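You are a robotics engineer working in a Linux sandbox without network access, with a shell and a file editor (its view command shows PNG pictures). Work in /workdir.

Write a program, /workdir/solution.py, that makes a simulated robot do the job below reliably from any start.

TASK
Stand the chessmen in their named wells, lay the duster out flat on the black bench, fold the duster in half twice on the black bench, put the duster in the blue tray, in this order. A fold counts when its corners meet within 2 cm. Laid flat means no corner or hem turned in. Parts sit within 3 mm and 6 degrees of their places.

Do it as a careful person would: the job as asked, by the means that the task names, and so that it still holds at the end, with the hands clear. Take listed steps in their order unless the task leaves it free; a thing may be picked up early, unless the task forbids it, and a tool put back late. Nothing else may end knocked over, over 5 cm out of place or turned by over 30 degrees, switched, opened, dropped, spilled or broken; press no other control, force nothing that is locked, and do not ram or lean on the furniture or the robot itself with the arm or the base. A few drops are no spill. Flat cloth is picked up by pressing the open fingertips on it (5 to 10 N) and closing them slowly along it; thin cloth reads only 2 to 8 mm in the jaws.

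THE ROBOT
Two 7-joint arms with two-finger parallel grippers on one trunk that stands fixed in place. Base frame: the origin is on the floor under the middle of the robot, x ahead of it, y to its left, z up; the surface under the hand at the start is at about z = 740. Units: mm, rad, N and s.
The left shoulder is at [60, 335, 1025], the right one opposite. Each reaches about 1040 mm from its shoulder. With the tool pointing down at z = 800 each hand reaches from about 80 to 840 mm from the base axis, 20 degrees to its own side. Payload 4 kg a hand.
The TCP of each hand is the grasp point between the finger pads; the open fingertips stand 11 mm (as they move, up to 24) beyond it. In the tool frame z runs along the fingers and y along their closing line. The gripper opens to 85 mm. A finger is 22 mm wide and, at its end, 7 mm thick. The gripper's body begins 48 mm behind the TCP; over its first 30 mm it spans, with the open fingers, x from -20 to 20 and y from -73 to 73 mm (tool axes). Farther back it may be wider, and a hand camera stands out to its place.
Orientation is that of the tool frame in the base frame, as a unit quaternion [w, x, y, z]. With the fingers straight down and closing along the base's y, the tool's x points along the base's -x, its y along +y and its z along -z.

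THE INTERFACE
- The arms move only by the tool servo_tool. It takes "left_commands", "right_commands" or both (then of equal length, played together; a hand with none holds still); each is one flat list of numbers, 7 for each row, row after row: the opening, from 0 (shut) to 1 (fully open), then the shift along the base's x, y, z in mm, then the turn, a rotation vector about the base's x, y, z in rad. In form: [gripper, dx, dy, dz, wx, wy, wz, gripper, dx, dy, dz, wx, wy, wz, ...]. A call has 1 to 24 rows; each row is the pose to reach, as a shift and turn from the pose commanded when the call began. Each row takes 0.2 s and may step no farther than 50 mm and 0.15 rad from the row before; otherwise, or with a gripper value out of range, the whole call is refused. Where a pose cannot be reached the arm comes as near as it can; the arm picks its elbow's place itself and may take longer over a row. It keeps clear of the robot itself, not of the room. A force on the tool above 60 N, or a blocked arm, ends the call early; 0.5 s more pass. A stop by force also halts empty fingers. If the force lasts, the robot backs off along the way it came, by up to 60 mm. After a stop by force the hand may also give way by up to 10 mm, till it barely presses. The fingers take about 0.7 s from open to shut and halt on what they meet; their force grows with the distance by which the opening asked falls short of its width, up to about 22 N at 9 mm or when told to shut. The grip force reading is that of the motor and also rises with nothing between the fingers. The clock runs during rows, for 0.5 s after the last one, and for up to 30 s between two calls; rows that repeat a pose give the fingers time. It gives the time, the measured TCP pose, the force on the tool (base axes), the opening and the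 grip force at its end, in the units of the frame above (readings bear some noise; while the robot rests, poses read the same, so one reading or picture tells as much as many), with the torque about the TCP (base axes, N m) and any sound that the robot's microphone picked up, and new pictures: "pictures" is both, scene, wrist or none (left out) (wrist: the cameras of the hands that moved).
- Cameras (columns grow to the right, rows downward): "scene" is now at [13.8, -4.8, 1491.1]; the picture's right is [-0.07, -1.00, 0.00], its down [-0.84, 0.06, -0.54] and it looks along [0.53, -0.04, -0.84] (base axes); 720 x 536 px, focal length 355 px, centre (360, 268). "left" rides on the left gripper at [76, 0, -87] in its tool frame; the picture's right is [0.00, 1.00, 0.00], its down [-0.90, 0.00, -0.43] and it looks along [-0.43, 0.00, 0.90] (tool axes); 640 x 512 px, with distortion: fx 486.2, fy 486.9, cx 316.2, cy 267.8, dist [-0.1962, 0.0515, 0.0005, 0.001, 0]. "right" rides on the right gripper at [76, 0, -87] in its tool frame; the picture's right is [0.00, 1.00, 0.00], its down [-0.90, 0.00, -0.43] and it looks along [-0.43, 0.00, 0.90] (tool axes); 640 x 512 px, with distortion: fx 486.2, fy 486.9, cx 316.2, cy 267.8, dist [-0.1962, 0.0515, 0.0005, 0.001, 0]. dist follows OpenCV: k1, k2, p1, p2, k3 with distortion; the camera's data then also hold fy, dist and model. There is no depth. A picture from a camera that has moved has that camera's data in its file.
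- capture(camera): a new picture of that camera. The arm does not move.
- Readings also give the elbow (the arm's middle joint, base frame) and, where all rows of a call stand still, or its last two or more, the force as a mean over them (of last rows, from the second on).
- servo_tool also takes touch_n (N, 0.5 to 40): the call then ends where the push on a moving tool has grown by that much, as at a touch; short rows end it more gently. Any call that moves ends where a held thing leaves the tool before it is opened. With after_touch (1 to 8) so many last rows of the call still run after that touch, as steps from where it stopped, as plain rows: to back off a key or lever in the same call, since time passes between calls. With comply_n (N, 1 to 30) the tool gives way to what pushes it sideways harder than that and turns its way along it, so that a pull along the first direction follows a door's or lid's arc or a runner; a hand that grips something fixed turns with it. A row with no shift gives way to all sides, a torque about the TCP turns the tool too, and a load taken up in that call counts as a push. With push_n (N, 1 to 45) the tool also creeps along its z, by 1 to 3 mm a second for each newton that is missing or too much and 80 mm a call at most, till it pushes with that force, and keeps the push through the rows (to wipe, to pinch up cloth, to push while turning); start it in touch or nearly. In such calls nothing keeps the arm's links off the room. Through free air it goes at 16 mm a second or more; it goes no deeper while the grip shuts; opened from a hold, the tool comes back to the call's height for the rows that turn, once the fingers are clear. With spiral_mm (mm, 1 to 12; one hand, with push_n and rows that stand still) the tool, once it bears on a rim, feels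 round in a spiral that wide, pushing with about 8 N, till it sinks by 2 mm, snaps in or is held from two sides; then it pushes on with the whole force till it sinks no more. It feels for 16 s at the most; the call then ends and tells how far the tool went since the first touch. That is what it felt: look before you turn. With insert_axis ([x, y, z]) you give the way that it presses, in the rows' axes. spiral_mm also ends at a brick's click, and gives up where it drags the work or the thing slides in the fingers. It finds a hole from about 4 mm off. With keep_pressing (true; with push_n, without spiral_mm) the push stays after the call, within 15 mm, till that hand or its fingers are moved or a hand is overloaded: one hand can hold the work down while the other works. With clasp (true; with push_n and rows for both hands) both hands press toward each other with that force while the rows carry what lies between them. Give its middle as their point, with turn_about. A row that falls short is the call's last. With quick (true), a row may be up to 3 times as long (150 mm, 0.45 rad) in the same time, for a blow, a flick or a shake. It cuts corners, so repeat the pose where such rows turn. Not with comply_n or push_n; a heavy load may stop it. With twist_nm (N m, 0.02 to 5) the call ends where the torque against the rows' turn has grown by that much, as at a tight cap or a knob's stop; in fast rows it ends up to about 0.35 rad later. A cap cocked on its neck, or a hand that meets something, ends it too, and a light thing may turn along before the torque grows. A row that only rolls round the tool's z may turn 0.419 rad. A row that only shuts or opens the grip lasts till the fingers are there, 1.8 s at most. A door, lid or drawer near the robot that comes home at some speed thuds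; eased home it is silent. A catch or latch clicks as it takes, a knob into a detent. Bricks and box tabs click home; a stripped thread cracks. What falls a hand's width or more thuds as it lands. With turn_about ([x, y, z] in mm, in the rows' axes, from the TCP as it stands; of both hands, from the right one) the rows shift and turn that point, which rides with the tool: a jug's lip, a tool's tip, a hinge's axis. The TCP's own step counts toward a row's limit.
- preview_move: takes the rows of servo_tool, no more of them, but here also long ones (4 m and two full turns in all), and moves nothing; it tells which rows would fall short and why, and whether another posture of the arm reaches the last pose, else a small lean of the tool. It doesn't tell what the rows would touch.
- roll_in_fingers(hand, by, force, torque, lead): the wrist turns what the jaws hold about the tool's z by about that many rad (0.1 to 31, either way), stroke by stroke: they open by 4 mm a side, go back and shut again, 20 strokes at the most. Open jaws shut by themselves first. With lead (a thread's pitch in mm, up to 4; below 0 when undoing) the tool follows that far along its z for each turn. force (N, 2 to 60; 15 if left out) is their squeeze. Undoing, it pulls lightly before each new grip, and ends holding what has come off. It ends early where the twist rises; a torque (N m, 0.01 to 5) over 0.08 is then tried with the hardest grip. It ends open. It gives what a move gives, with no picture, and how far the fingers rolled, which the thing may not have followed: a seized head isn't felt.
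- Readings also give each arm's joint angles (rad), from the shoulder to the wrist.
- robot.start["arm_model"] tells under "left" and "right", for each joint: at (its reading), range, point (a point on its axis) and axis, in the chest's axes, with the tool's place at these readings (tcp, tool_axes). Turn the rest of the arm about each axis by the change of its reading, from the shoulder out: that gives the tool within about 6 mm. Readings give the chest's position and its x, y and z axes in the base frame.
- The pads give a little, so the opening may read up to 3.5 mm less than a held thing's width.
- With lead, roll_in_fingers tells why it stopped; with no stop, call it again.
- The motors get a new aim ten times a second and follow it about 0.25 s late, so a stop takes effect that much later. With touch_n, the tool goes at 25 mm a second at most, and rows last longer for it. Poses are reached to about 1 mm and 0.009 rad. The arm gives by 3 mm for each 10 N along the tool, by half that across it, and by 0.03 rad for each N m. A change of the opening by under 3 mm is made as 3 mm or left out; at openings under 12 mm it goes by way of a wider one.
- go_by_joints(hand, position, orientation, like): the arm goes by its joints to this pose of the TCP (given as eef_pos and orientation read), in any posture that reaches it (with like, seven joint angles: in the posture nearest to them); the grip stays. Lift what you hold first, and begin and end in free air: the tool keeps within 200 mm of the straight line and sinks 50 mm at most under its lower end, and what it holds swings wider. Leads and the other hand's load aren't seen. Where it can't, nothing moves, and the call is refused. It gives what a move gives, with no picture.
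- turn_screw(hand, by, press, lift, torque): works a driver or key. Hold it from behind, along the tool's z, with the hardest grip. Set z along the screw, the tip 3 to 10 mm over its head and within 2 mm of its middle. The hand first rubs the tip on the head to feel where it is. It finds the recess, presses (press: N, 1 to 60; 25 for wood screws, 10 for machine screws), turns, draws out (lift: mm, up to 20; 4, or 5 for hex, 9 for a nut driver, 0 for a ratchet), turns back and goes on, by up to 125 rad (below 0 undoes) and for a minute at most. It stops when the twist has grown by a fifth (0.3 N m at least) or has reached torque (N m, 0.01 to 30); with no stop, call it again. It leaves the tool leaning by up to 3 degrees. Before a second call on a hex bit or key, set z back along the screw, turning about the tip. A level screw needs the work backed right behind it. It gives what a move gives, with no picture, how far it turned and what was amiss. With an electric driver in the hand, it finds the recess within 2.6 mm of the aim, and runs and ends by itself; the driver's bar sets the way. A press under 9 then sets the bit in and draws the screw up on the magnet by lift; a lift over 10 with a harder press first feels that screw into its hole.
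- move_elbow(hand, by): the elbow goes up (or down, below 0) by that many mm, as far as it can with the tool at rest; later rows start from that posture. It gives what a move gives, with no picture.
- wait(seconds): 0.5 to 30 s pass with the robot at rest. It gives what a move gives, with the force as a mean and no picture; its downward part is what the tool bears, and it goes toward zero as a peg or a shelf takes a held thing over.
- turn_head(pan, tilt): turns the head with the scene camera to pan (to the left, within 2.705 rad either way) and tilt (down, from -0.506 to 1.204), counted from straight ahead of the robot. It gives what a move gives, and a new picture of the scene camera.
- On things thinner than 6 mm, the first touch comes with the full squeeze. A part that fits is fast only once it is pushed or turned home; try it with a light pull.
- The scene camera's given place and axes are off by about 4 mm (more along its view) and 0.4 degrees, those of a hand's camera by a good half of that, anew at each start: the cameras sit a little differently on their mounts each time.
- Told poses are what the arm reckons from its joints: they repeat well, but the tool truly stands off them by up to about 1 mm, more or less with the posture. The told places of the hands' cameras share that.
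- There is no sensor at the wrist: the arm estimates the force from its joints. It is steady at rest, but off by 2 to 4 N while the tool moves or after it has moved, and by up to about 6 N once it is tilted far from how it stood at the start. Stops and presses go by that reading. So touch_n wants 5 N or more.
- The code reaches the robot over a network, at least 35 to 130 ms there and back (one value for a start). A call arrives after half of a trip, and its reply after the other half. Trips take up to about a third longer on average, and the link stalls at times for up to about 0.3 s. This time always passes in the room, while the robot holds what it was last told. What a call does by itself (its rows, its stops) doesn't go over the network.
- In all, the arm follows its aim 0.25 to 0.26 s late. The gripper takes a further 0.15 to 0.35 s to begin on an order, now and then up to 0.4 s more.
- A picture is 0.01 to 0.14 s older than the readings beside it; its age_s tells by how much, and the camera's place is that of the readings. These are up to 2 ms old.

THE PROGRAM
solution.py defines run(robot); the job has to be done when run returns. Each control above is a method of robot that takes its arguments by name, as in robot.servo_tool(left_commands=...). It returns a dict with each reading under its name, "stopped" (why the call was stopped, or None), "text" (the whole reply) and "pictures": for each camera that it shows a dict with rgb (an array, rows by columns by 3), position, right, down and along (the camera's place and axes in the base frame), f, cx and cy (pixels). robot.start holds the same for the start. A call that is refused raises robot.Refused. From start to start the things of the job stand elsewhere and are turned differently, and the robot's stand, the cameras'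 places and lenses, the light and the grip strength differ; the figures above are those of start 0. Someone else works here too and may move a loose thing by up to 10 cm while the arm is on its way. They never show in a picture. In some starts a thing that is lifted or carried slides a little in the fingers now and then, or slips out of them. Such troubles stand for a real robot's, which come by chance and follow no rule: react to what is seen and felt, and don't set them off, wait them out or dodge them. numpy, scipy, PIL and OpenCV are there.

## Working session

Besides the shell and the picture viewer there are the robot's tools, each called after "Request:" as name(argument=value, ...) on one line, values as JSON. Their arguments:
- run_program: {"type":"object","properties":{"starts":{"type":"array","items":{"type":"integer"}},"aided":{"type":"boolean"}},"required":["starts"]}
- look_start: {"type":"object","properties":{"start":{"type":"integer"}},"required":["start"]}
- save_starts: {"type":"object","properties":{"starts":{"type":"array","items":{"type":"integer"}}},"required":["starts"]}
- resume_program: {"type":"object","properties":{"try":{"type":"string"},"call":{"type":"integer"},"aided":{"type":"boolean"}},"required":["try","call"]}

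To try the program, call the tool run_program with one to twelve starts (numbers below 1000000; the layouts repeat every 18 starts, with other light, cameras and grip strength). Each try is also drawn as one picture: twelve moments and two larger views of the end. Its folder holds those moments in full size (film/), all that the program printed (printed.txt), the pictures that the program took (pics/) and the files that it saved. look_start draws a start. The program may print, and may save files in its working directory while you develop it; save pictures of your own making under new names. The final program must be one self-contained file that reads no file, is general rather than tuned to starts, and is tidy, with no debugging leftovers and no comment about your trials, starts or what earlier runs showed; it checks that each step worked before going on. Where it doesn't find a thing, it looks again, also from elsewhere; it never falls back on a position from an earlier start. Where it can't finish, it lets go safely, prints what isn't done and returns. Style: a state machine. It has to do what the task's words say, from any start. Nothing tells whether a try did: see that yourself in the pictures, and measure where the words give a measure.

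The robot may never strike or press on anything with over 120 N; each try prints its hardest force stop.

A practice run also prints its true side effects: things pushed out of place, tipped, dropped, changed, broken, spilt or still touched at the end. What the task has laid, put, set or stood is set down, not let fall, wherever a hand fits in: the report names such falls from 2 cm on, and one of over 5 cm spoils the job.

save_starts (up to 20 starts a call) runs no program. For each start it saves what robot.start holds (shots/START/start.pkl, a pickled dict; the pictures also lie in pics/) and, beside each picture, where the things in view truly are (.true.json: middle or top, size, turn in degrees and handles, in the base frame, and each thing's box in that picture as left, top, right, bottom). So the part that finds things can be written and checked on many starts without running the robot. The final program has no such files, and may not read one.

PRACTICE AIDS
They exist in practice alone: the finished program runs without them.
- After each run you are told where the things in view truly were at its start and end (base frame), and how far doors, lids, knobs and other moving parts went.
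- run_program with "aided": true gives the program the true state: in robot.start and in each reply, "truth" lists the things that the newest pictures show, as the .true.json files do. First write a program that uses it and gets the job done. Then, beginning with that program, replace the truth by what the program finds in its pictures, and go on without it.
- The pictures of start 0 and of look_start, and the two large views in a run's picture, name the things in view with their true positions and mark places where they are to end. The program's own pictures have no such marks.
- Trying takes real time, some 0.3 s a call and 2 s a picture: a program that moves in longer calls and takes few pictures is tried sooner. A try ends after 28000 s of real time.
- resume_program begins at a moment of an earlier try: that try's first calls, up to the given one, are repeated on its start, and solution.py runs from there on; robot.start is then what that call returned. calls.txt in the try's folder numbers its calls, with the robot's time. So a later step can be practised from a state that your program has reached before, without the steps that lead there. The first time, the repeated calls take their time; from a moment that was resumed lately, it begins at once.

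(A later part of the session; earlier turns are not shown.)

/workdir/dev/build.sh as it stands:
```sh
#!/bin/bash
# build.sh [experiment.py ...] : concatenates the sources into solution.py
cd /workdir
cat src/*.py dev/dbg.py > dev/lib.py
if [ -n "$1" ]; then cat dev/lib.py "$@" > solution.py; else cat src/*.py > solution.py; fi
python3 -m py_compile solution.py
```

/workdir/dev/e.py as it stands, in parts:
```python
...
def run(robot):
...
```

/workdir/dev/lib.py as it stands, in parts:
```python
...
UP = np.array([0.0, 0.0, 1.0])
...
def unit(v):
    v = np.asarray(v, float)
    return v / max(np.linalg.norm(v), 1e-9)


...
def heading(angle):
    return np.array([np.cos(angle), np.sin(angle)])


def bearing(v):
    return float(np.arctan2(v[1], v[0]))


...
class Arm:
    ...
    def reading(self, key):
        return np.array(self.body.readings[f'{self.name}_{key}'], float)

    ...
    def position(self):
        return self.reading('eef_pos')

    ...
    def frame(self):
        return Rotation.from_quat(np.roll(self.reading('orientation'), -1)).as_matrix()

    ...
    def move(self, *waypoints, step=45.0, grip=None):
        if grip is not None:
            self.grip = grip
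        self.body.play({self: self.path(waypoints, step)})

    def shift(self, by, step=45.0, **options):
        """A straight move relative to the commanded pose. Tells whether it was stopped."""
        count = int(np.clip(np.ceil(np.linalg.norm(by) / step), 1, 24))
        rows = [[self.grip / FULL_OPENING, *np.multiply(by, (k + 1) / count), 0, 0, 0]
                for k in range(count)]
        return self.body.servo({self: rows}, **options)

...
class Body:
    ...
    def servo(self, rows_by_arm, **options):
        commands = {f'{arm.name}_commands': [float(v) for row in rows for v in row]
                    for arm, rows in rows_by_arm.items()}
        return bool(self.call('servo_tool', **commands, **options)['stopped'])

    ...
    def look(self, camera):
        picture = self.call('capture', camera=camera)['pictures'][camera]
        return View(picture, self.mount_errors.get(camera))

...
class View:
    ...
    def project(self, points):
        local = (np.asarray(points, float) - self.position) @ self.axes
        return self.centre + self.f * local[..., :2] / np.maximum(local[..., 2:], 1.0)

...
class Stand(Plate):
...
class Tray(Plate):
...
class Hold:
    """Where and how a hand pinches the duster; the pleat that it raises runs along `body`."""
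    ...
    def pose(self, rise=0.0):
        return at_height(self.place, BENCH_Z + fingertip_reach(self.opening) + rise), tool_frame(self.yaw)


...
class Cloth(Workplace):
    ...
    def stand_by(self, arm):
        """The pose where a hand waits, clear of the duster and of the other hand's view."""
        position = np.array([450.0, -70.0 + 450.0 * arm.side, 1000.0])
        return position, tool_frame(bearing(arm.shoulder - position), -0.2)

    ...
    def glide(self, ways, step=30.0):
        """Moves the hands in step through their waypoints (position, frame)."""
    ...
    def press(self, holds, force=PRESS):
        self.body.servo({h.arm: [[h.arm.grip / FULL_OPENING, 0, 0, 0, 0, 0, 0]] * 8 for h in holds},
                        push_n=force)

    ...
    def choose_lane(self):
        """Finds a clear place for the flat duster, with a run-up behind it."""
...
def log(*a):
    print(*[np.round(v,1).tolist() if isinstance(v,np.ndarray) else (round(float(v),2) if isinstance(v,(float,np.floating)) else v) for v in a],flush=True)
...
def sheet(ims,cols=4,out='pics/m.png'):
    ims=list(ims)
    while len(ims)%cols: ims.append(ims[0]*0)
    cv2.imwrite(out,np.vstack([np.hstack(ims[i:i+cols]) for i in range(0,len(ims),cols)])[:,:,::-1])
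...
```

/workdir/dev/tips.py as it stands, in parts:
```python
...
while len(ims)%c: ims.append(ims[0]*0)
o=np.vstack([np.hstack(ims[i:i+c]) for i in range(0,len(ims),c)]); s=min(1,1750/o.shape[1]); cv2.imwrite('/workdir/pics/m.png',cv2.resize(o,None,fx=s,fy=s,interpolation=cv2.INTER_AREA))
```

Request:
run_program(starts=[2,4,6,9,10,14], aided=true)

```text
start 2: the program ran to its end; ended at 452 s after 221 calls; force stops 0; side effects: none; picture: runs/024_start2/film.png
truly, at the start (base frame, mm): cream show stand middle [536.0, 348.0, 752.0], turned -153.0 degrees; red bishop middle [384.0, 375.0, 771.0], turned -88.0 degrees; red queen middle [285.0, 439.0, 779.0], turned -148.0 degrees; red king middle [308.0, 561.0, 786.0], turned -20.0 degrees; red bishop middle [270.0, 332.0, 771.0], turned 26.0 degrees; red rook middle [381.0, 543.0, 766.0], turned 86.0 degrees; red knight middle [494.0, 529.0, 769.0], turned -169.0 degrees; red knight middle [326.0, 343.0, 769.0], turned 58.0 degrees; red rook middle [386.0, 286.0, 766.0], turned -3.0 degrees; duster middle [566.0, 137.0, 760.0], its own corners [[603.0, 106.0, 741.0], [564.0, 43.0, 741.0], [525.0, 126.0, 773.0], [602.0, 208.0, 741.0]], 22% lying open; tray top [440.0, -280.0, 744.0], turned -90.0 degrees; leaflet middle [841.0, 344.0, 873.0], turned -87.0 degrees; blue tray middle [440.0, -280.0, 751.0], turned -90.0 degrees
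truly, at the end (base frame, mm): cream show stand middle [536.0, 348.0, 752.0], turned -153.0 degrees; red bishop middle [384.0, 375.0, 771.0], turned -88.0 degrees; red queen middle [285.0, 439.0, 779.0], turned -148.0 degrees; red king middle [308.0, 561.0, 786.0], turned -20.0 degrees; red bishop middle [270.0, 332.0, 771.0], turned 26.0 degrees; red rook middle [381.0, 543.0, 766.0], turned 86.0 degrees; red knight middle [494.0, 529.0, 769.0], turned -169.0 degrees; red knight middle [326.0, 343.0, 769.0], turned 58.0 degrees; red rook middle [386.0, 286.0, 766.0], turned -3.0 degrees; duster middle [589.0, 43.0, 743.0], its own corners [[471.0, 149.0, 741.0], [543.0, -137.0, 741.0], [531.0, -72.0, 741.0], [592.0, 187.0, 758.0]], 55% lying open; black bench top [610.0, 80.0, 740.0], turned -90.0 degrees; tray top [440.0, -280.0, 744.0], turned -90.0 degrees; leaflet middle [841.0, 344.0, 873.0], turned -87.0 degrees; blue tray middle [440.0, -280.0, 751.0], turned -90.0 degrees
0.22 [1r] 0.29 [1c] 0.67 [cc2+209] 0.27 [1r] 0.32 [1c] 0.35 [cc2-261] 0.55 641

start 4: the program ran to its end; ended at 415 s after 194 calls; force stops 0; side effects: none; picture: runs/024_start4/film.png
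truly, at the start (base frame, mm): cream show stand middle [535.0, 202.0, 752.0], turned -177.0 degrees; red bishop middle [250.0, 284.0, 771.0], turned 117.0 degrees; red queen middle [307.0, 286.0, 779.0], turned 48.0 degrees; red king middle [329.0, 574.0, 786.0], turned 127.0 degrees; red bishop middle [506.0, 364.0, 771.0], turned -146.0 degrees; red rook middle [487.0, 435.0, 766.0], turned -99.0 degrees; red knight middle [276.0, 189.0, 769.0], turned 129.0 degrees; red knight middle [354.0, 371.0, 769.0], turned 151.0 degrees; red rook middle [406.0, 438.0, 766.0], turned -169.0 degrees; duster middle [468.0, 36.0, 764.0], its own corners [[527.0, 19.0, 741.0], [520.0, -66.0, 741.0], [404.0, 53.0, 775.0], [442.0, 134.0, 773.0]], 20% lying open; black bench top [610.0, 30.0, 740.0], turned -90.0 degrees; tray top [440.0, -330.0, 744.0], turned -90.0 degrees; blue tray middle [440.0, -330.0, 751.0], turned -90.0 degrees
truly, at the end (base frame, mm): cream show stand middle [535.0, 202.0, 752.0], turned -177.0 degrees; red bishop middle [250.0, 284.0, 771.0], turned 117.0 degrees; red queen middle [307.0, 286.0, 779.0], turned 48.0 degrees; red king middle [329.0, 574.0, 786.0], turned 127.0 degrees; red bishop middle [506.0, 364.0, 771.0], turned -146.0 degrees; red rook middle [487.0, 435.0, 766.0], turned -99.0 degrees; red knight middle [276.0, 189.0, 769.0], turned 129.0 degrees; red knight middle [354.0, 371.0, 769.0], turned 151.0 degrees; red rook middle [406.0, 438.0, 766.0], turned -169.0 degrees; duster middle [430.0, -49.0, 747.0], its own corners [[251.0, -95.0, 741.0], [420.0, -37.0, 741.0], [620.0, -103.0, 742.0], [442.0, -2.0, 741.0]], 46% lying open; black bench top [610.0, 30.0, 740.0], turned -90.0 degrees; tray top [440.0, -330.0, 744.0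], turned -90.0 degrees; leaflet middle [833.0, 266.0, 873.0], turned -104.0 degrees
0.20 ERR 0.30 [1r] 0.36 [1c] 0.37 [ccdiag] 0.51 [hc2-169] 0.85 [ccdiag] 0.46 596

start 6: the program ran to its end; ended at 445 s after 222 calls; force stops 0; side effects: none; picture: runs/024_start6/film.png
truly, at the start (base frame, mm): cream show stand middle [560.0, 172.0, 752.0], turned 115.0 degrees; red bishop middle [257.0, 188.0, 771.0], turned 44.0 degrees; red queen middle [363.0, 167.0, 779.0], turned 93.0 degrees; red king middle [336.0, 313.0, 786.0], turned 35.0 degrees; red bishop middle [569.0, 348.0, 771.0], turned 135.0 degrees; red rook middle [309.0, 187.0, 766.0], turned -81.0 degrees; red knight middle [268.0, 401.0, 769.0], turned -132.0 degrees; red knight middle [338.0, 413.0, 769.0], turned 145.0 degrees; red rook middle [329.0, 238.0, 766.0], turned 69.0 degrees; duster middle [456.0, -26.0, 761.0], its own corners [[508.0, -32.0, 745.0], [493.0, -114.0, 747.0], [409.0, -62.0, 741.0], [438.0, 87.0, 741.0]], 22% lying open; black bench top [610.0, -70.0, 740.0], turned -90.0 degrees; tray top [440.0, -430.0, 744.0], turned -90.0 degrees; leaflet middle [862.0, 139.0, 873.0], turned -95.0 degrees
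truly, at the end (base frame, mm): cream show stand middle [560.0, 172.0, 752.0], turned 115.0 degrees; red bishop middle [257.0, 188.0, 771.0], turned 44.0 degrees; red queen middle [363.0, 167.0, 779.0], turned 93.0 degrees; red king middle [336.0, 313.0, 786.0], turned 35.0 degrees; red bishop middle [569.0, 348.0, 771.0], turned 135.0 degrees; red rook middle [309.0, 187.0, 766.0], turned -81.0 degrees; red knight middle [268.0, 401.0, 769.0], turned -132.0 degrees; red knight middle [338.0, 413.0, 769.0], turned 145.0 degrees; red rook middle [329.0, 238.0, 766.0], turned 69.0 degrees; duster middle [561.0, -133.0, 751.0], its own corners [[376.0, -144.0, 754.0], [526.0, -45.0, 741.0], [738.0, -83.0, 741.0], [487.0, -80.0, 749.0]], 34% lying open; black bench top [610.0, -70.0, 740.0], turned -90.0 degrees; tray top [440.0, -430.0, 744.0], turned -90.0 degrees; blue tray middle [440.0, -430.0, 751.0], turned -90.0 degrees
0.22 [1c] 0.44 [cc2-211] 0.51 [ccdiag] 0.38 [ccdiag] 0.32 [1c] 0.35 ERR 0.34 650

start 9: the program ran to its end; ended at 454 s after 238 calls; force stops 0; side effects: none; picture: runs/024_start9/film.png
truly, at the start (base frame, mm): cream show stand middle [606.0, 384.0, 752.0], turned 102.0 degrees; red bishop middle [561.0, 210.0, 771.0], turned 140.0 degrees; red queen middle [504.0, 190.0, 779.0], turned -166.0 degrees; red king middle [443.0, 491.0, 786.0], turned -154.0 degrees; red bishop middle [480.0, 419.0, 771.0], turned -158.0 degrees; red rook middle [338.0, 318.0, 766.0], turned 92.0 degrees; red knight middle [382.0, 205.0, 769.0], turned 85.0 degrees; red knight middle [294.0, 192.0, 769.0], turned 20.0 degrees; red rook middle [323.0, 542.0, 766.0], turned 6.0 degrees; duster middle [589.0, 49.0, 760.0], its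 own corners [[657.0, 11.0, 741.0], [589.0, -54.0, 741.0], [529.0, 66.0, 741.0], [620.0, 142.0, 741.0]], 22% lying open; black bench top [660.0, 30.0, 740.0], turned -90.0 degrees; tray top [490.0, -330.0, 744.0], turned -90.0 degrees; blue tray middle [490.0, -330.0, 751.0], turned -90.0 degrees; leaflet middle [886.0, 236.0, 873.0], turned -82.0 degrees
truly, at the end (base frame, mm): cream show stand middle [606.0, 384.0, 752.0], turned 102.0 degrees; red bishop middle [560.0, 211.0, 771.0], turned 139.0 degrees; red queen middle [503.0, 190.0, 779.0], turned -167.0 degrees; red king middle [443.0, 491.0, 786.0], turned -154.0 degrees; red bishop middle [480.0, 419.0, 771.0], turned -158.0 degrees; red rook middle [338.0, 318.0, 766.0], turned 92.0 degrees; red knight middle [382.0, 205.0, 769.0], turned 85.0 degrees; red knight middle [294.0, 192.0, 769.0], turned 20.0 degrees; red rook middle [323.0, 542.0, 766.0], turned 6.0 degrees; duster middle [537.0, 123.0, 755.0], its own corners [[505.0, 66.0, 749.0], [609.0, 217.0, 746.0], [355.0, 166.0, 746.0], [584.0, 61.0, 744.0]], 30% lying open; black bench top [660.0, 30.0, 740.0], turned -90.0 degrees; tray top [490.0, -330.0, 744.0], turned -90.0 degrees
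0.22 [1c] 0.40 [1c] 0.56 [hhdiag] 0.34 [1c] 0.40 [ch2-199] 0.77 [cc2+258] 0.30 685

start 10: the program ran to its end; ended at 421 s after 198 calls; force stops 0; side effects: none; picture: runs/024_start10/film.png
truly, at the start (base frame, mm): cream show stand middle [645.0, 318.0, 752.0], turned 180.0 degrees; red bishop middle [412.0, 392.0, 771.0], turned 2.0 degrees; red queen middle [506.0, 383.0, 779.0], turned 70.0 degrees; red king middle [460.0, 197.0, 786.0], turned 65.0 degrees; red bishop middle [368.0, 519.0, 771.0], turned 100.0 degrees; red rook middle [705.0, 491.0, 766.0], turned 147.0 degrees; red knight middle [600.0, 443.0, 769.0], turned -2.0 degrees; red knight middle [356.0, 406.0, 769.0], turned 142.0 degrees; red rook middle [438.0, 316.0, 766.0], turned -98.0 degrees; duster middle [616.0, 141.0, 761.0], its own corners [[672.0, 88.0, 743.0], [597.0, 54.0, 741.0], [575.0, 158.0, 761.0], [673.0, 214.0, 741.0]], 20% lying open; black bench top [710.0, 30.0, 740.0], turned -90.0 degrees; tray top [540.0, -330.0, 744.0], turned -90.0 degrees; blue tray middle [540.0, -330.0, 751.0], turned -90.0 degrees
truly, at the end (base frame, mm): cream show stand middle [645.0, 318.0, 752.0], turned 180.0 degrees; red bishop middle [412.0, 392.0, 771.0], turned 2.0 degrees; red queen middle [506.0, 383.0, 779.0], turned 70.0 degrees; red king middle [460.0, 197.0, 786.0], turned 65.0 degrees; red bishop middle [368.0, 519.0, 771.0], turned 100.0 degrees; red rook middle [705.0, 491.0, 766.0], turned 147.0 degrees; red knight middle [600.0, 443.0, 769.0], turned -2.0 degrees; red knight middle [356.0, 406.0, 769.0], turned 142.0 degrees; red rook middle [438.0, 316.0, 766.0], turned -98.0 degrees; duster middle [611.0, -29.0, 749.0], its own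 corners [[561.0, 28.0, 741.0], [435.0, -34.0, 749.0], [557.0, -94.0, 741.0], [776.0, 12.0, 741.0]], 40% lying open; black bench top [710.0, 30.0, 740.0], turned -90.0 degrees; tray top [540.0, -330.0, 744.0], turned -90.0 degrees; blue tray middle [540.0, -330.0, 751.0], turned -90.0 degrees
0.20 [1r] 0.34 [1c] 0.37 [1r] 0.31 [1h] 0.40 [1c] 0.38 [1c] 0.40 605

start 14: the program ran to its end; ended at 315 s after 145 calls; force stops 0; side effects: none; picture: runs/024_start14/film.png
truly, at the start (base frame, mm): cream show stand middle [528.0, 270.0, 752.0], turned -31.0 degrees; red bishop middle [300.0, 388.0, 771.0], turned 55.0 degrees; red queen middle [305.0, 319.0, 779.0], turned -173.0 degrees; red king middle [559.0, 412.0, 786.0], turned -13.0 degrees; red bishop middle [287.0, 447.0, 771.0], turned 32.0 degrees; red rook middle [441.0, 477.0, 766.0], turned -168.0 degrees; red knight middle [285.0, 503.0, 769.0], turned 13.0 degrees; red knight middle [344.0, 243.0, 769.0], turned -154.0 degrees; red rook middle [248.0, 255.0, 766.0], turned 75.0 degrees; duster middle [458.0, 90.0, 760.0], its own corners [[526.0, 83.0, 742.0], [517.0, -7.0, 741.0], [399.0, 114.0, 742.0], [497.0, 204.0, 741.0]], 27% lying open; black bench top [610.0, 30.0, 740.0], turned -90.0 degrees; tray top [440.0, -330.0, 744.0], turned -90.0 degrees; blue tray middle [440.0, -330.0, 751.0], turned -90.0 degrees; leaflet middle [811.0, 221.0, 873.0], turned -94.0 degrees
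truly, at the end (base frame, mm): cream show stand middle [528.0, 270.0, 752.0], turned -31.0 degrees; red bishop middle [300.0, 388.0, 771.0], turned 55.0 degrees; red queen middle [305.0, 319.0, 779.0], turned -173.0 degrees; red king middle [559.0, 412.0, 786.0], turned -13.0 degrees; red bishop middle [287.0, 447.0, 771.0], turned 32.0 degrees; red rook middle [441.0, 477.0, 766.0], turned -168.0 degrees; red knight middle [285.0, 503.0, 769.0], turned 13.0 degrees; red knight middle [344.0, 243.0, 769.0], turned -154.0 degrees; red rook middle [248.0, 255.0, 766.0], turned 75.0 degrees; duster middle [523.0, -61.0, 742.0], its own corners [[371.0, -200.0, 745.0], [387.0, 52.0, 741.0], [667.0, 79.0, 746.0], [641.0, -190.0, 757.0]], 91% lying open; black bench top [610.0, 30.0, 740.0], turned -90.0 degrees; tray top [440.0, -330.0, 744.0], turned -90.0 degrees; leaflet middle [811.0, 221.0, 873.0], turned -94.0 degrees
0.27 [1r] 0.30 [1c] 0.36 [hc2+256] 0.64 [ch2-193] 0.91 427
```

```bash
cd /workdir; cat > dev/scans.py <<'E'
import sys,glob,cv2,numpy as np,os
# scans.py scale run... : one row pair per run
sc=float(sys.argv[1]); rows=[]
for r in sys.argv[2:]:
    r,_,sel=r.partition(':'); fs=sorted(glob.glob(f'/workdir/runs/{r}/scan*.png'))
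    if sel: fs=[fs[int(k)] for k in sel.split(',')] if '-' not in sel[1:] else fs[int(sel.split('-')[0]):int(sel.split('-')[1])+1]
    ims=[]
    for f in fs:
        im=cv2.resize(cv2.imread(f),None,fx=sc,fy=sc,interpolation=cv2.INTER_AREA); cv2.putText(im,r.replace('_start','/')+' '+f[-6:-4],(3,13),0,.45,(0,255,0),1); ims.append(im)
    rows.append(np.hstack(ims))
w=max(r.shape[1] for r in rows)
if sum(r.shape[1] for r in rows)<=2000: M=np.hstack(rows)
else: M=np.vstack([np.pad(r,((0,0),(0,w-r.shape[1]),(0,0))) for r in rows])
cv2.imwrite('/workdir/pics/m.png',M); print('ok',M.shape)
E
python3 dev/scans.py .6 024_start2 024_start4 024_start6; for s in 2 4 6; do grep -E "pair|single|pinched|stretched|ERR|short|straight|crest" runs/024_start$s/log.txt | cut -c1-170; echo; done
```

```text
ok (1584, 2904, 3)
 pair 18.68 -1.0 ([601.0, 259.0], 'tip', 9.4) ([586.0, 20.0], 'tip', 8.7)
 single [550.0, 191.0] 6.08 56
  crest 50.95 2.4
 pair 21.03 -1.0 ([697.0, 94.0], 'tip', 11.8) ([508.0, -12.0], 'tip', 5.1)
 single [523.7, 13.6] 5.7 30
  pinched left [523.7, 13.6] 0.0
  pinched left [527.3, 19.6] 1.6
 pair 5.0 1.0 ([314.0, 62.0], 'tip', 0.6) ([470.0, -108.0], 'tip', 7.3)
  pinched left [344.1, 57.8] 1.2
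  pinched right [472.8, -77.9] 0.0
  pinched right [473.4, -70.9] 1.9
  stretched 208.62 0.0 1.9
 pair 19.99 -1.0 ([265.0, -104.0], 'tip', 9.9) ([527.0, -33.0], 'tip', 9.9)
 single [471.0, -78.0] 6.0 56
  crest 50.48 1.9
 pair 17.72 1.0 ([644.0, 57.0], 'hem', 10.2) ([429.0, 27.0], 'tip', 2.6)
 single [456.5, 40.0] 3.17 30
  pinched left [456.5, 40.0] 1.6
straighten left [1.9, -0.5, 1.6, 1.9, 0.6, 1.1, -0.6] [-0.1, 0.1, 0.0, 1.9, 0.0, 0.9, -0.0]
 pair 9.52 -1.0 ([536.0, -67.0], 'tip', 5.4) ([254.0, 9.0], 'tip', 5.7)
  pinched left [518.5, -42.6] 0.0
  pinched right [281.0, 22.8] 2.4
  pinched left [514.4, -36.9] 1.6
  stretched 260.9 1.6 2.9

 pair 26.4 -1.0 ([439.0, 135.0], 'hem', 10.0) ([519.0, -67.0], 'tip', 12.0)
 single [459.0, 35.0] 6.24 56
  crest 70.04 2.0
short left [680.0, -52.3, 775.4] [678.8, -50.0, 767.0] [0.4, 0.2, 0.2] [0.6, 1.2, 0.3, 0.7, -0.3, 1.2, -0.4] None
ERR the left hand did not arrive: out of reach
 pair 19.55 1.0 ([465.0, 6.0], 'tip', 5.8) ([642.0, -88.0], 'hem', 8.7)
 single [693.0, -55.0] 6.0 56
  crest 36.17 2.0
 pair 13.36 -1.0 ([447.0, 11.0], 'tip', 5.3) ([722.0, -54.0], 'tip', 8.1)
 single [465.0, -12.8] 5.92 30
  pinched right [465.0, -12.8] 2.0
 pair 7.92 1.0 ([641.0, 36.0], 'tip', 0.9) ([457.0, -184.0], 'tip', 5.8)
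  pinched left [637.4, 6.2] 1.4
  pinched right [475.0, -160.1] 0.0
  pinched right [479.3, -154.5] 2.0
  stretched 300.21 0.7 2.0
 pair 6.99 -1.0 ([529.0, 16.0], 'hem', 2.3) ([439.0, -144.0], 'tip', 3.8)
  pinched left [514.5, 20.2] 0.0
  pinched right [437.5, -113.9] 2.0
  pinched left [507.8, 22.1] 2.0
  stretched 168.71 2.0 2.4
 pair -2.28 1.0 ([409.0, -149.0], 'tip', 0.3) ([699.0, -128.0], 'tip', 0.9)
  pinched left [429.4, -127.2] 2.0
  pinched right [674.1, -111.9] 2.0
  stretched 300.1 0.0 2.0

 pair 15.85 -1.0 ([436.0, 85.0], 'tip', 4.7) ([493.0, -113.0], 'tip', 10.1)
 single [418.5, 60.7] 4.96 30
  pinched left [418.5, 60.7] 2.0
 pair 8.91 -1.0 ([484.0, -51.0], 'tip', 4.6) ([673.0, -105.0], 'tip', 6.6)
  pinched left [491.2, -80.3] 0.0
  pinched right [656.2, -129.7] 2.0
  pinched left [492.8, -87.1] 1.7
  stretched 210.81 1.7 2.0
 pair 5.71 -1.0 ([489.0, -13.0], 'tip', 2.8) ([715.0, -203.0], 'tip', 3.1)
  pinched left [509.0, -35.5] 1.7
  pinched right [685.3, -207.8] 0.0
  pinched right [678.4, -209.1] 0.0
  pinched right [671.5, -210.3] 3.2
  stretched 300.41 0.9 3.2
 pair 8.87 1.0 ([402.0, -195.0], 'tip', 2.5) ([687.0, -185.0], 'tip', 6.0)
  pinched left [428.1, -179.5] 2.0
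  pinched right [670.6, -159.3] 2.0
  stretched 299.5 1.7 2.0
 pair 17.07 -1.0 ([521.0, -1.0], 'tip', 12.4) ([462.0, -191.0], 'tip', 4.8)
 single [449.8, -163.6] 5.13 30
  pinched left [449.8, -163.6] 2.0
 pair 3.29 -1.0 ([484.0, -58.0], 'tip', 3.5) ([727.0, -105.0], 'tip', 3.4)
  pinched left [495.2, -85.3] 1.7
  pinched right [701.9, -120.9] 2.0
short left [509.0, -79.7, 853.4] [369.5, -46.9, 1115.6] [0.2, -0.2, -66.8] [0.4, 1.0, -0.9, 1.1, 0.8, 1.3, -0.0] None
ERR the left hand did not arrive: out of reach
```

View /workdir/pics/m.png

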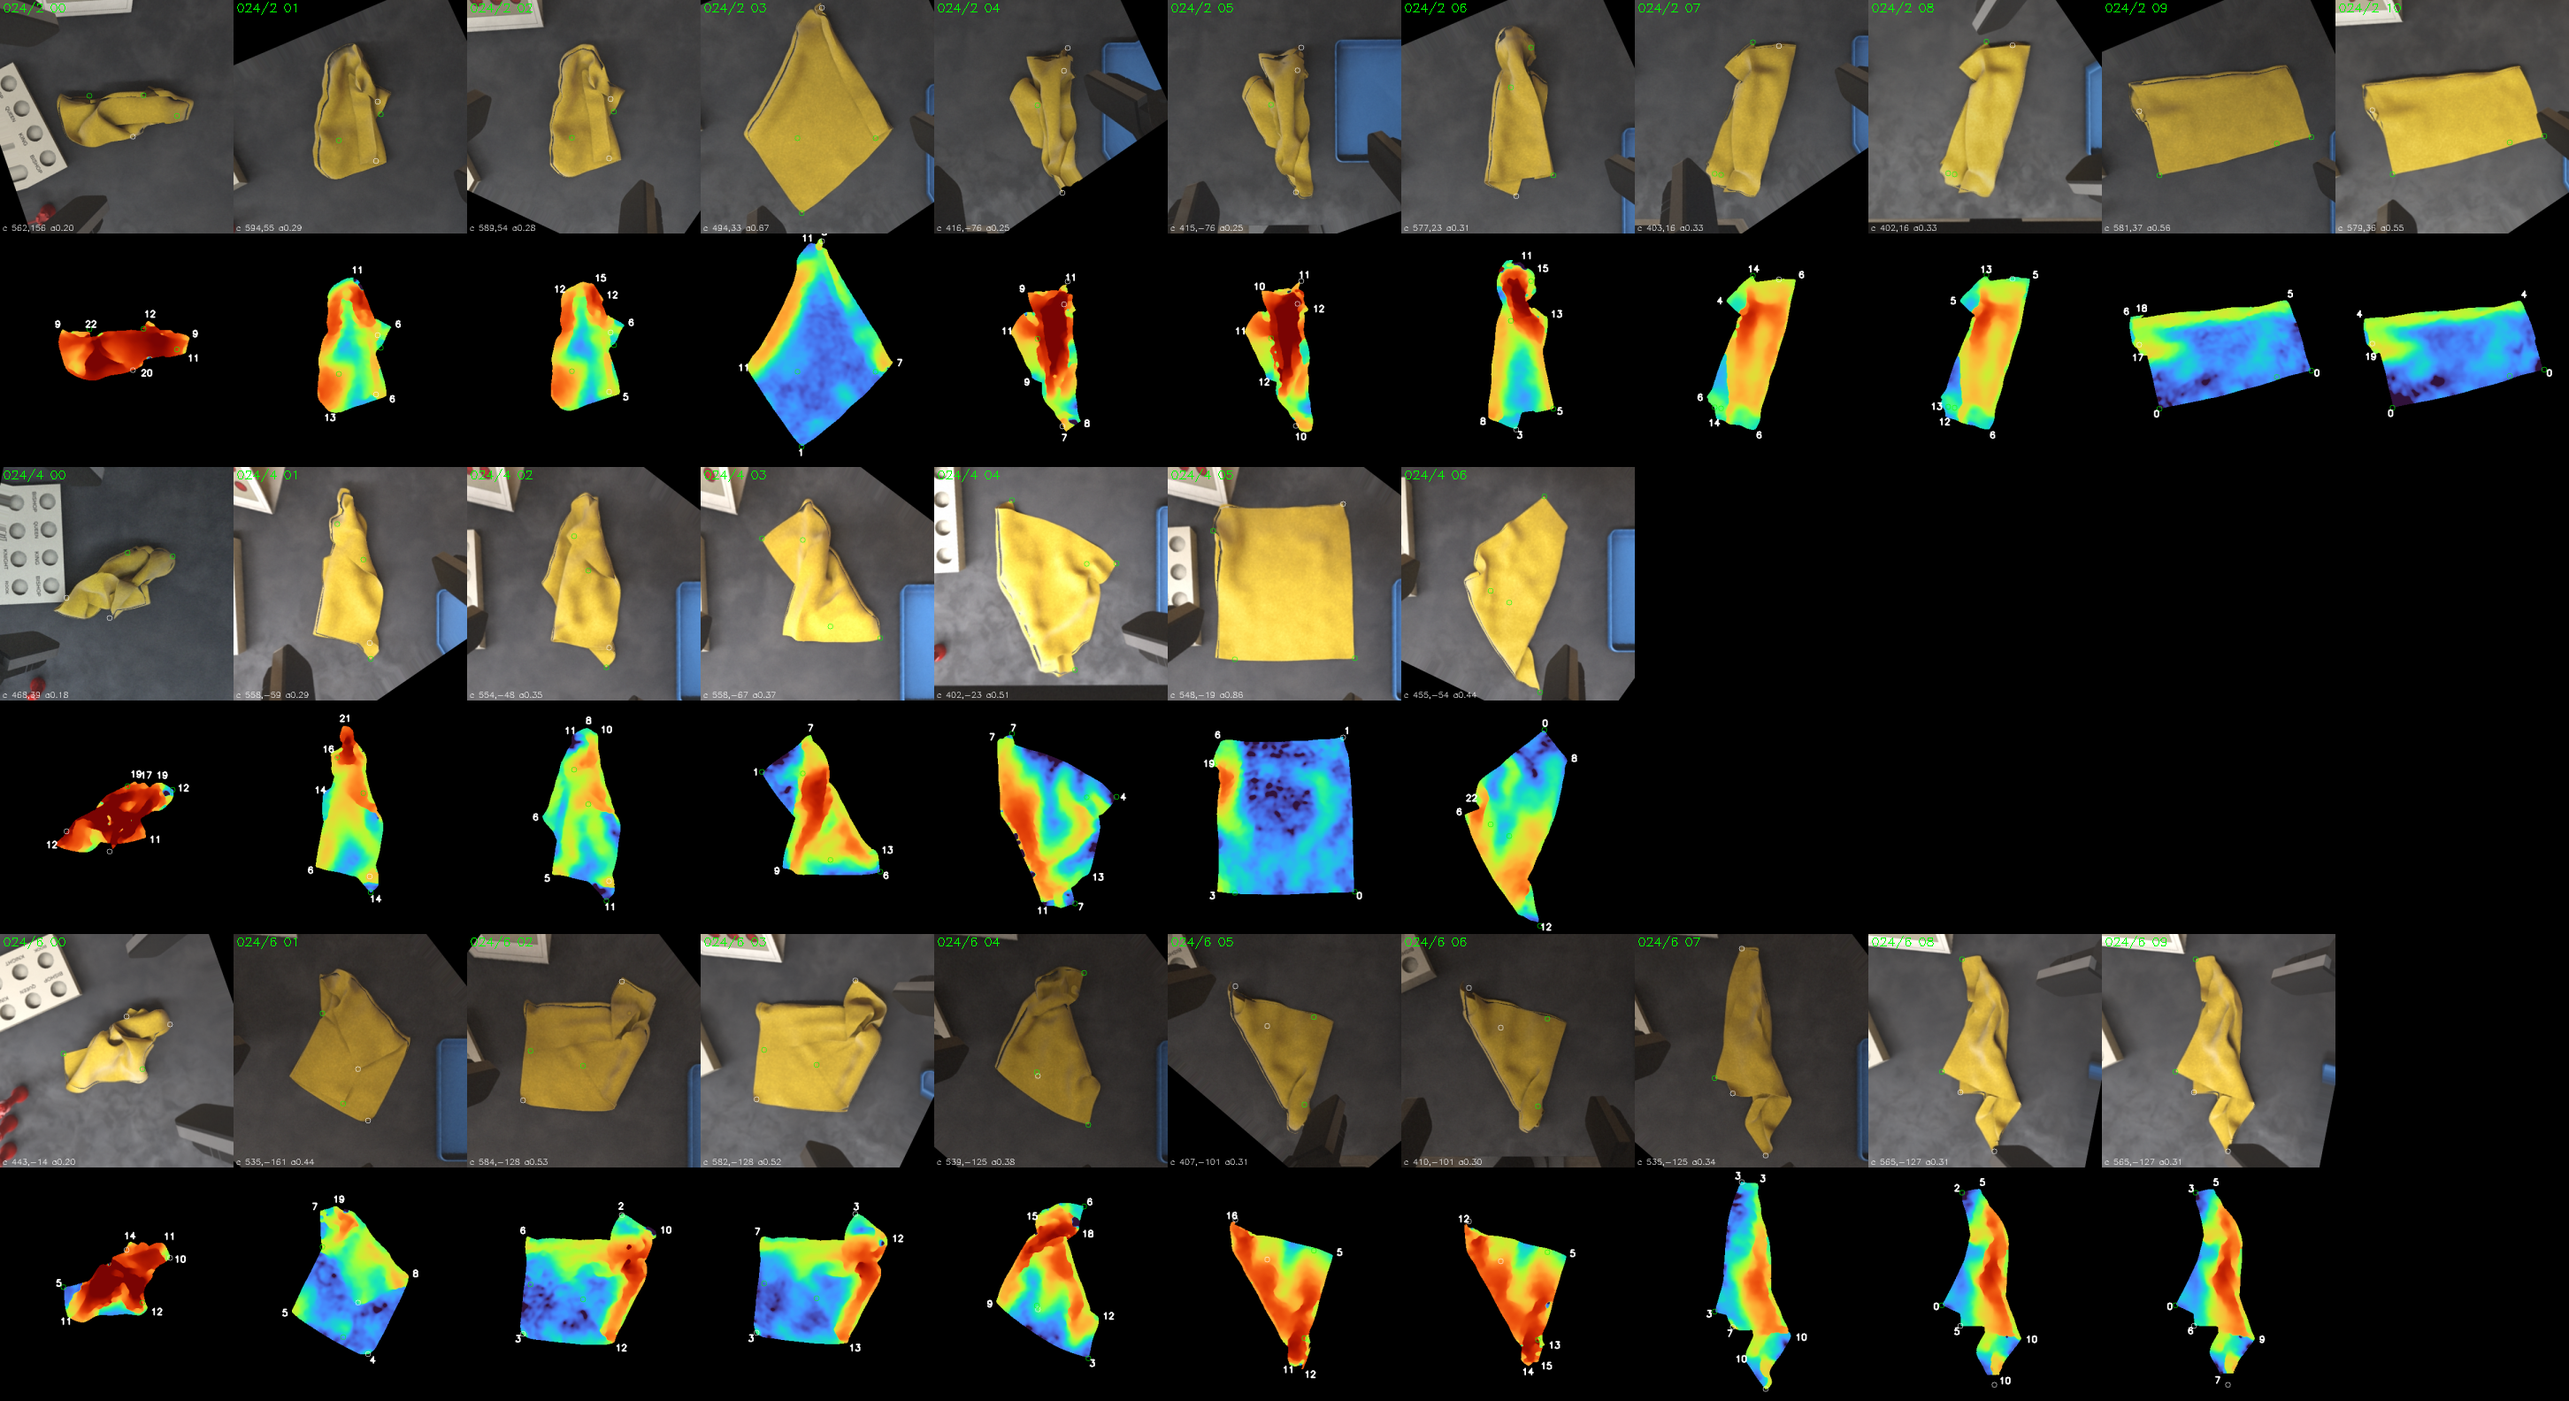

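```bash
cd /workdir; python3 - <<'E'
s=open('dev/scans.py').read()
s=s.replace("    ims=[]\n    for f in fs:","""    ims=[]
    if not sel:
        import re
        L=[l for l in open(f'/workdir/runs/{r}/log.txt') if not l.startswith(('   ','scan by'))]; dup={int(a.split()[1]) for a,b in zip(L,L[1:]) if a.startswith('scan ') and b.startswith('scan ')}
        fs=[f for f in fs if int(f[-6:-4]) not in dup]
    for f in fs:""")
open('dev/scans.py','w').write(s)
E
python3 dev/scans.py .55 024_start9 024_start10 024_start14; for s in 9 14; do grep -E "pair|single|pinched|stretched|ERR|short|straight|crest" runs/024_start$s/log.txt | cut -c1-130; echo; done; tail -2 runs/024_start14/calls.txt;  grep -E "^(calib|tray) \[" runs/024_start14/log.txt
```

```text
ok (1452, 1694, 3)
 pair 15.89 -1.0 ([648.0, 148.0], 'tip', 6.2) ([589.0, -65.0], 'tip', 8.5)
 single [619.9, 137.2] 6.26 30
  pinched left [619.9, 137.2] 1.9
 pair 13.89 -1.0 ([667.0, -28.0], 'hem', 6.9) ([411.0, 14.0], 'tip', 3.1)
 single [439.9, 4.6] 3.6 30
  pinched left [439.9, 4.6] 1.1
  pinched left [446.6, 2.5] 0.0
  pinched left [453.3, 0.4] 1.9
 pair 8.84 1.0 ([599.0, 17.0], 'hem', 0.5) ([302.0, 65.0], 'hem', 1.3)
  pinched left [587.2, 7.8] 0.0
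  pinched right [312.4, 54.2] 1.5
  pinched left [581.6, 3.6] 1.9
  stretched 298.6 1.9 1.5
 pair 14.0 -1.0 ([598.0, 65.0], 'tip', 5.0) ([352.0, -60.0], 'tip', 8.8)
 single [567.9, 67.1] 5.06 30
  pinched left [567.9, 67.1] 1.1
  pinched left [560.9, 67.7] 1.9
 pair 10.51 -1.0 ([375.0, 1.0], 'tip', 1.7) ([618.0, 57.0], 'hem', 7.2)
  pinched left [404.8, -3.0] 0.0
  pinched right [612.2, 43.2] 1.5
  pinched left [411.8, -3.8] 0.4
  pinched left [418.7, -4.7] 1.9
  stretched 198.8 1.9 1.5
 pair -0.11 1.0 ([450.0, 103.0], 'tip', 0.3) ([489.0, -180.0], 'tip', 3.3)
  pinched left [472.9, 83.6] 1.9
  pinched right [508.3, -157.2] 1.5
  stretched 257.6 1.9 0.4

 pair 16.78 -1.0 ([519.0, 181.0], 'tip', 7.7) ([518.0, -12.0], 'tip', 7.9)
 single [452.0, 112.0] 6.39 56
  crest 54.01 2.8
 pair 15.31 -1.0 ([640.0, 66.0], 'tip', 4.6) ([592.0, -141.0], 'tip', 6.8)
 single [636.2, 36.1] 5.01 30
  pinched left [636.2, 36.1] 1.6
 pair 9.78 1.0 ([617.0, 28.0], 'hem', 0.8) ([377.0, -81.0], 'tip', 4.1)
  pinched left [609.2, 14.9] 2.1
  pinched right [405.4, -69.8] 2.1
  stretched 256.31 2.1 2.1
 pair 0.65 -1.0 ([456.0, 149.0], 'tip', 0.2) ([491.0, -79.0], 'hem', 0.2)
  pinched left [438.9, 123.9] 2.1
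  pinched right [476.0, -79.2] 1.2
  stretched 193.1 2.3 1.2

144 315.2 s servo_tool
145 315.3 s capture
calib [2.33, -2.77, 1.62] [0.07, 0.17, 0.07] [528.5, 270.6] 329.54 gap 0.07 ['BISHOP', 'QUEEN', 'KING', 'BISHOP', 'ROOK', 'KNIGHT', 'KNIGHT', 'ROOK'] 0.75
tray [1.4, -3.0, -1.8] [0.2, -0.9, 0.1] [441.1, -330.0, 0.0] 0.09
```

View /workdir/pics/m.png

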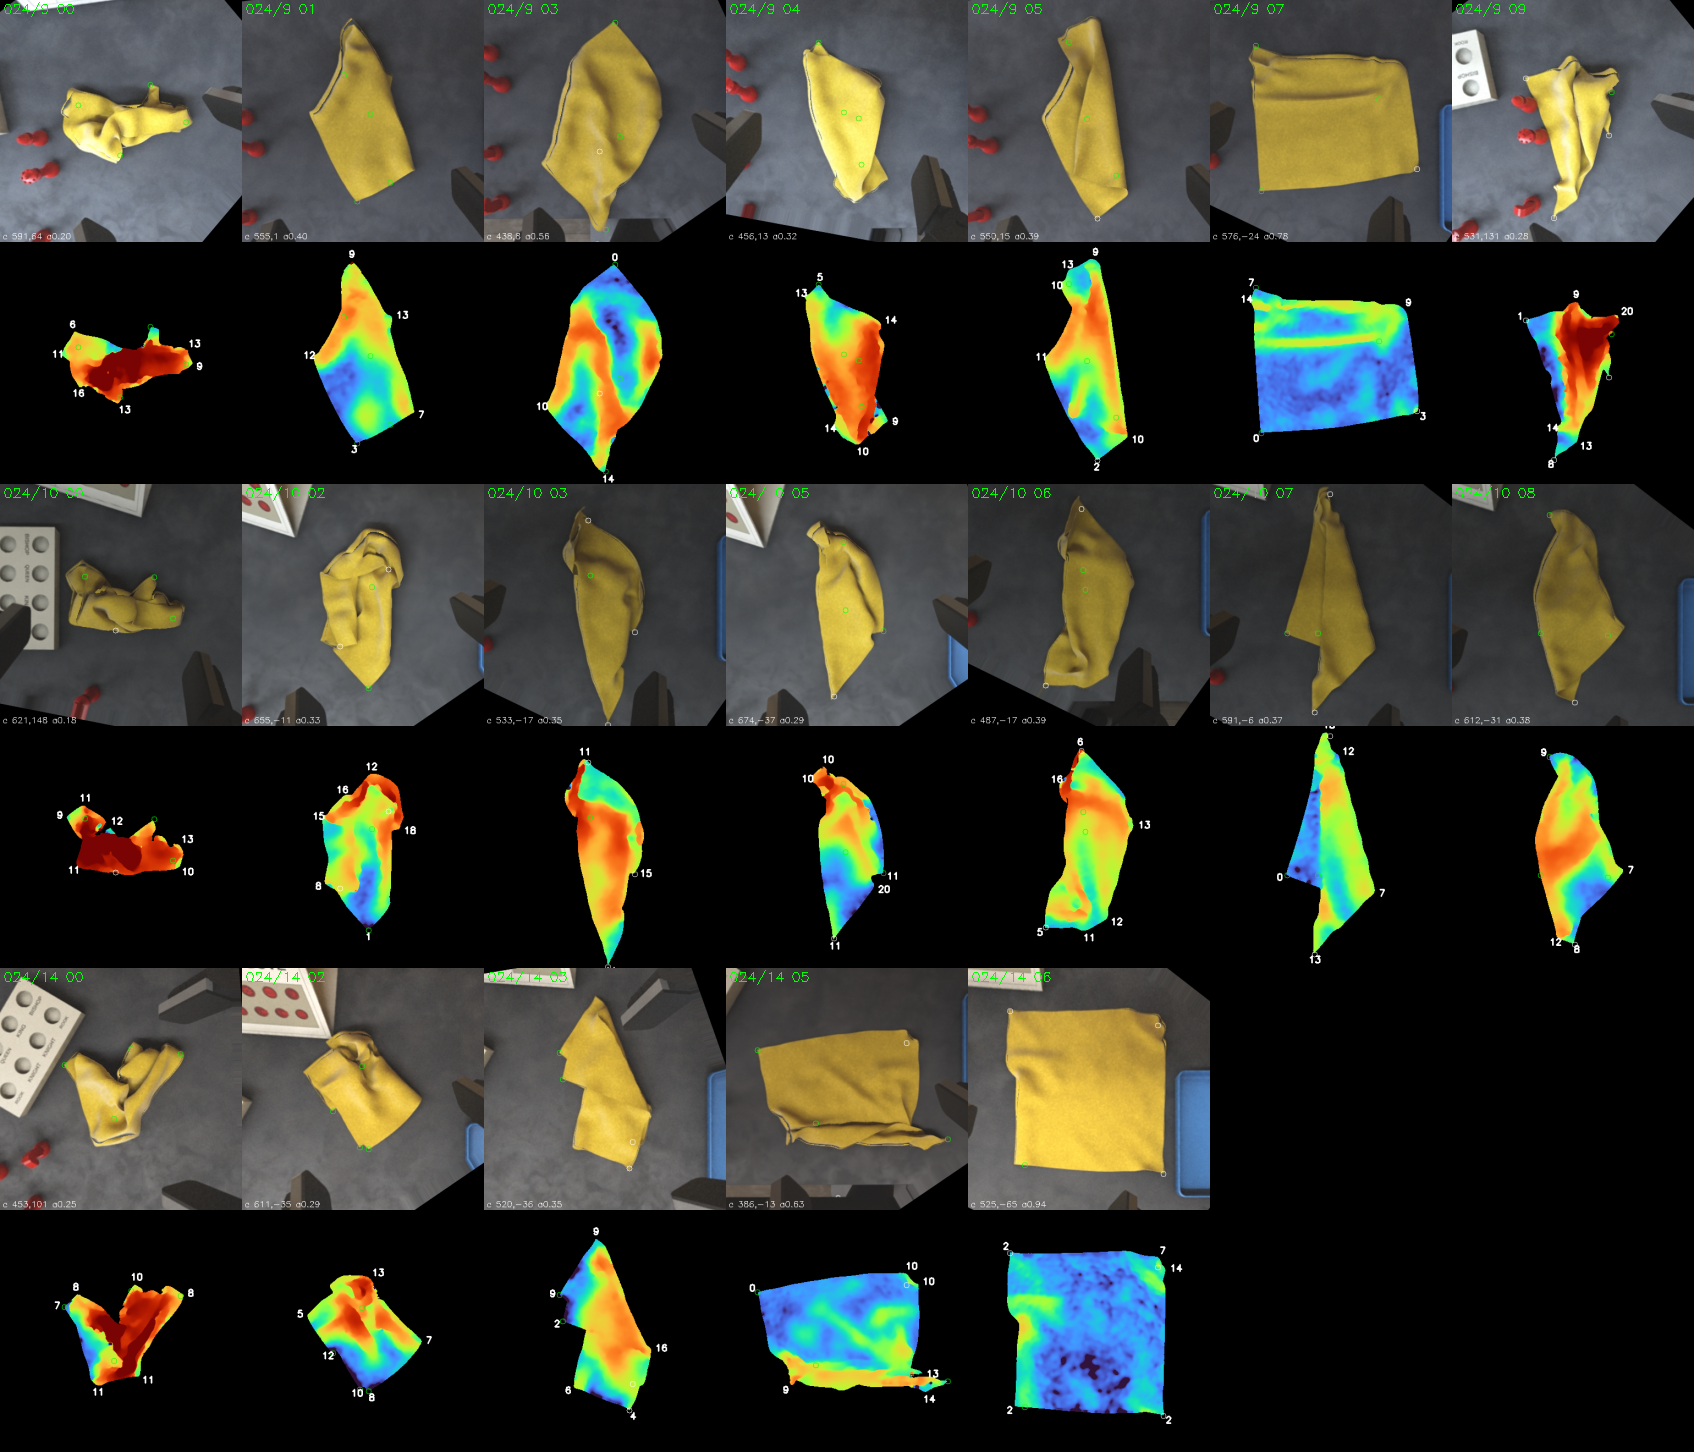

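```bash
cd /workdir; cat > dev/x14.py <<'E'
class Both(Cloth,Chess): pass
def setup14(robot):
    job=Both(robot); b=job.body; L,R=b.arms
    b.mount_errors={'left':np.array([2.33,-2.77,1.62,*np.radians([.07,.17,.07])]),'right':np.array([1.4,-3,-1.8,*np.radians([.02,-.09,.01])])}
    job.tray=Tray(441.1,-330,0); job.stand=Stand(528.5,270.6,np.radians(329.54)); job.choose_lane()
    return job,b,L,R
SHOTS=[]
def shot(b,arm,txt=''):
    v=b.look(arm.name); c=v.project(arm.position+20*arm.frame[:,2]).astype(int)
    im=cv2.copyMakeBorder(v.rgb,200,200,200,200,0)[c[1]+200-150:c[1]+200+90,c[0]+200-150:c[0]+200+150].copy()
    cv2.putText(im,f'{txt} o{arm.opening:.1f} z{arm.position[2]:.1f} F{arm.reading("contact_force")[2]:.0f}',(3,14),0,.45,(255,0,0),1); SHOTS.append(im)
def trial(job,arm,xy,yaw,opening,force,steps,anchor=(0,0),film=True):
    b=job.body; h=Hold(arm,np.array(xy,float),heading(yaw),opening,anchor); arm.grip=opening
    arm.move(h.pose(60)); job.glide({arm:[h.pose(5)]},14); job.press([h],force)
    if film: shot(b,arm,'press')
    last=opening
    for group in steps:
        b.servo({arm:[[o/85,*h.anchor*(last-o)/2,0,0,0,0] for o in group]},push_n=force); last=arm.grip=group[-1]
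        if film: shot(b,arm,str(last))
    arm.shift(20*UP,step=7); o=arm.opening
    if film: shot(b,arm,'up')
    arm.shift(-16*UP,step=7); job.press([h],5)
    b.servo({arm:[[o_/85,*-h.anchor*o_/2,0,0,0,0] for o_ in np.linspace(14,opening+2,3)]},push_n=5); arm.grip=opening+2
    arm.shift(30*UP,step=15)
    if film: shot(b,arm,'after')
    return o
E
cat > dev/e.py <<'E'
def run(robot):
    job,b,L,R=setup14(robot)
    L.move(job.stand_by(L))
    c=np.array([371,-200.]); d=unit([1,1.05])
    trial(job,R,c+30*d,bearing(d)+np.pi,30,7,[[25,19,14],[0]])
    trial(job,R,(372+17,-120),np.pi,34,7,[[27,21,14],[0]])
    trial(job,R,(372+17,-60),np.pi,34,7,[[27,21,14],[0]],anchor=(0,1))
    trial(job,R,(520,-200+17),np.pi/2,46,10,[[40,34,28,22,18,14],[0]])
    trial(job,R,(450,-200+17),np.pi/2,34,14,[[27,21,14],[0]])
    sheet(SHOTS,5,'shots.png')
E
dev/build.sh dev/x14.py dev/e.py
```

```text
(no output)
```

Request:
resume_program(try="024_start14", call=145, aided=true)

```text
start 14: the program ran to its end; ended at 427 s after 76 calls; force stops 0; side effects: none; picture: runs/025_start14/film.png
truly, at the start (base frame, mm): cream show stand middle [528.0, 270.0, 752.0], turned -31.0 degrees; red bishop middle [300.0, 388.0, 771.0], turned 55.0 degrees; red queen middle [305.0, 319.0, 779.0], turned -173.0 degrees; red king middle [559.0, 412.0, 786.0], turned -13.0 degrees; red bishop middle [287.0, 447.0, 771.0], turned 32.0 degrees; red rook middle [441.0, 477.0, 766.0], turned -168.0 degrees; red knight middle [285.0, 503.0, 769.0], turned 13.0 degrees; red knight middle [344.0, 243.0, 769.0], turned -154.0 degrees; red rook middle [248.0, 255.0, 766.0], turned 75.0 degrees; duster middle [458.0, 90.0, 760.0], its own corners [[526.0, 83.0,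 742.0], [517.0, -7.0, 741.0], [399.0, 114.0, 742.0], [497.0, 204.0, 741.0]], 27% lying open; black bench top [610.0, 30.0, 740.0], turned -90.0 degrees; tray top [440.0, -330.0, 744.0], turned -90.0 degrees; blue tray middle [440.0, -330.0, 751.0], turned -90.0 degrees; leaflet middle [811.0, 221.0, 873.0], turned -94.0 degrees
truly, at the end (base frame, mm): cream show stand middle [528.0, 270.0, 752.0], turned -31.0 degrees; red bishop middle [300.0, 388.0, 771.0], turned 55.0 degrees; red queen middle [305.0, 319.0, 779.0], turned -173.0 degrees; red king middle [559.0, 412.0, 786.0], turned -13.0 degrees; red bishop middle [287.0, 447.0, 771.0], turned 32.0 degrees; red rook middle [441.0, 477.0, 766.0], turned -168.0 degrees; red knight middle [285.0, 503.0, 769.0], turned 13.0 degrees; red knight middle [344.0, 243.0, 769.0], turned -154.0 degrees; red rook middle [248.0, 255.0, 766.0], turned 75.0 degrees; duster middle [499.0, -74.0, 743.0], its own corners [[356.0, -215.0, 741.0], [371.0, 16.0, 741.0], [647.0, 64.0, 745.0], [610.0, -196.0, 757.0]], 86% lying open; black bench top [610.0, 30.0, 740.0], turned -90.0 degrees; tray top [440.0, -330.0, 744.0], turned -90.0 degrees; blue tray middle [440.0, -330.0, 751.0], turned -90.0 degrees; leaflet middle [811.0, 221.0, 873.0], turned -94.0 degrees
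```

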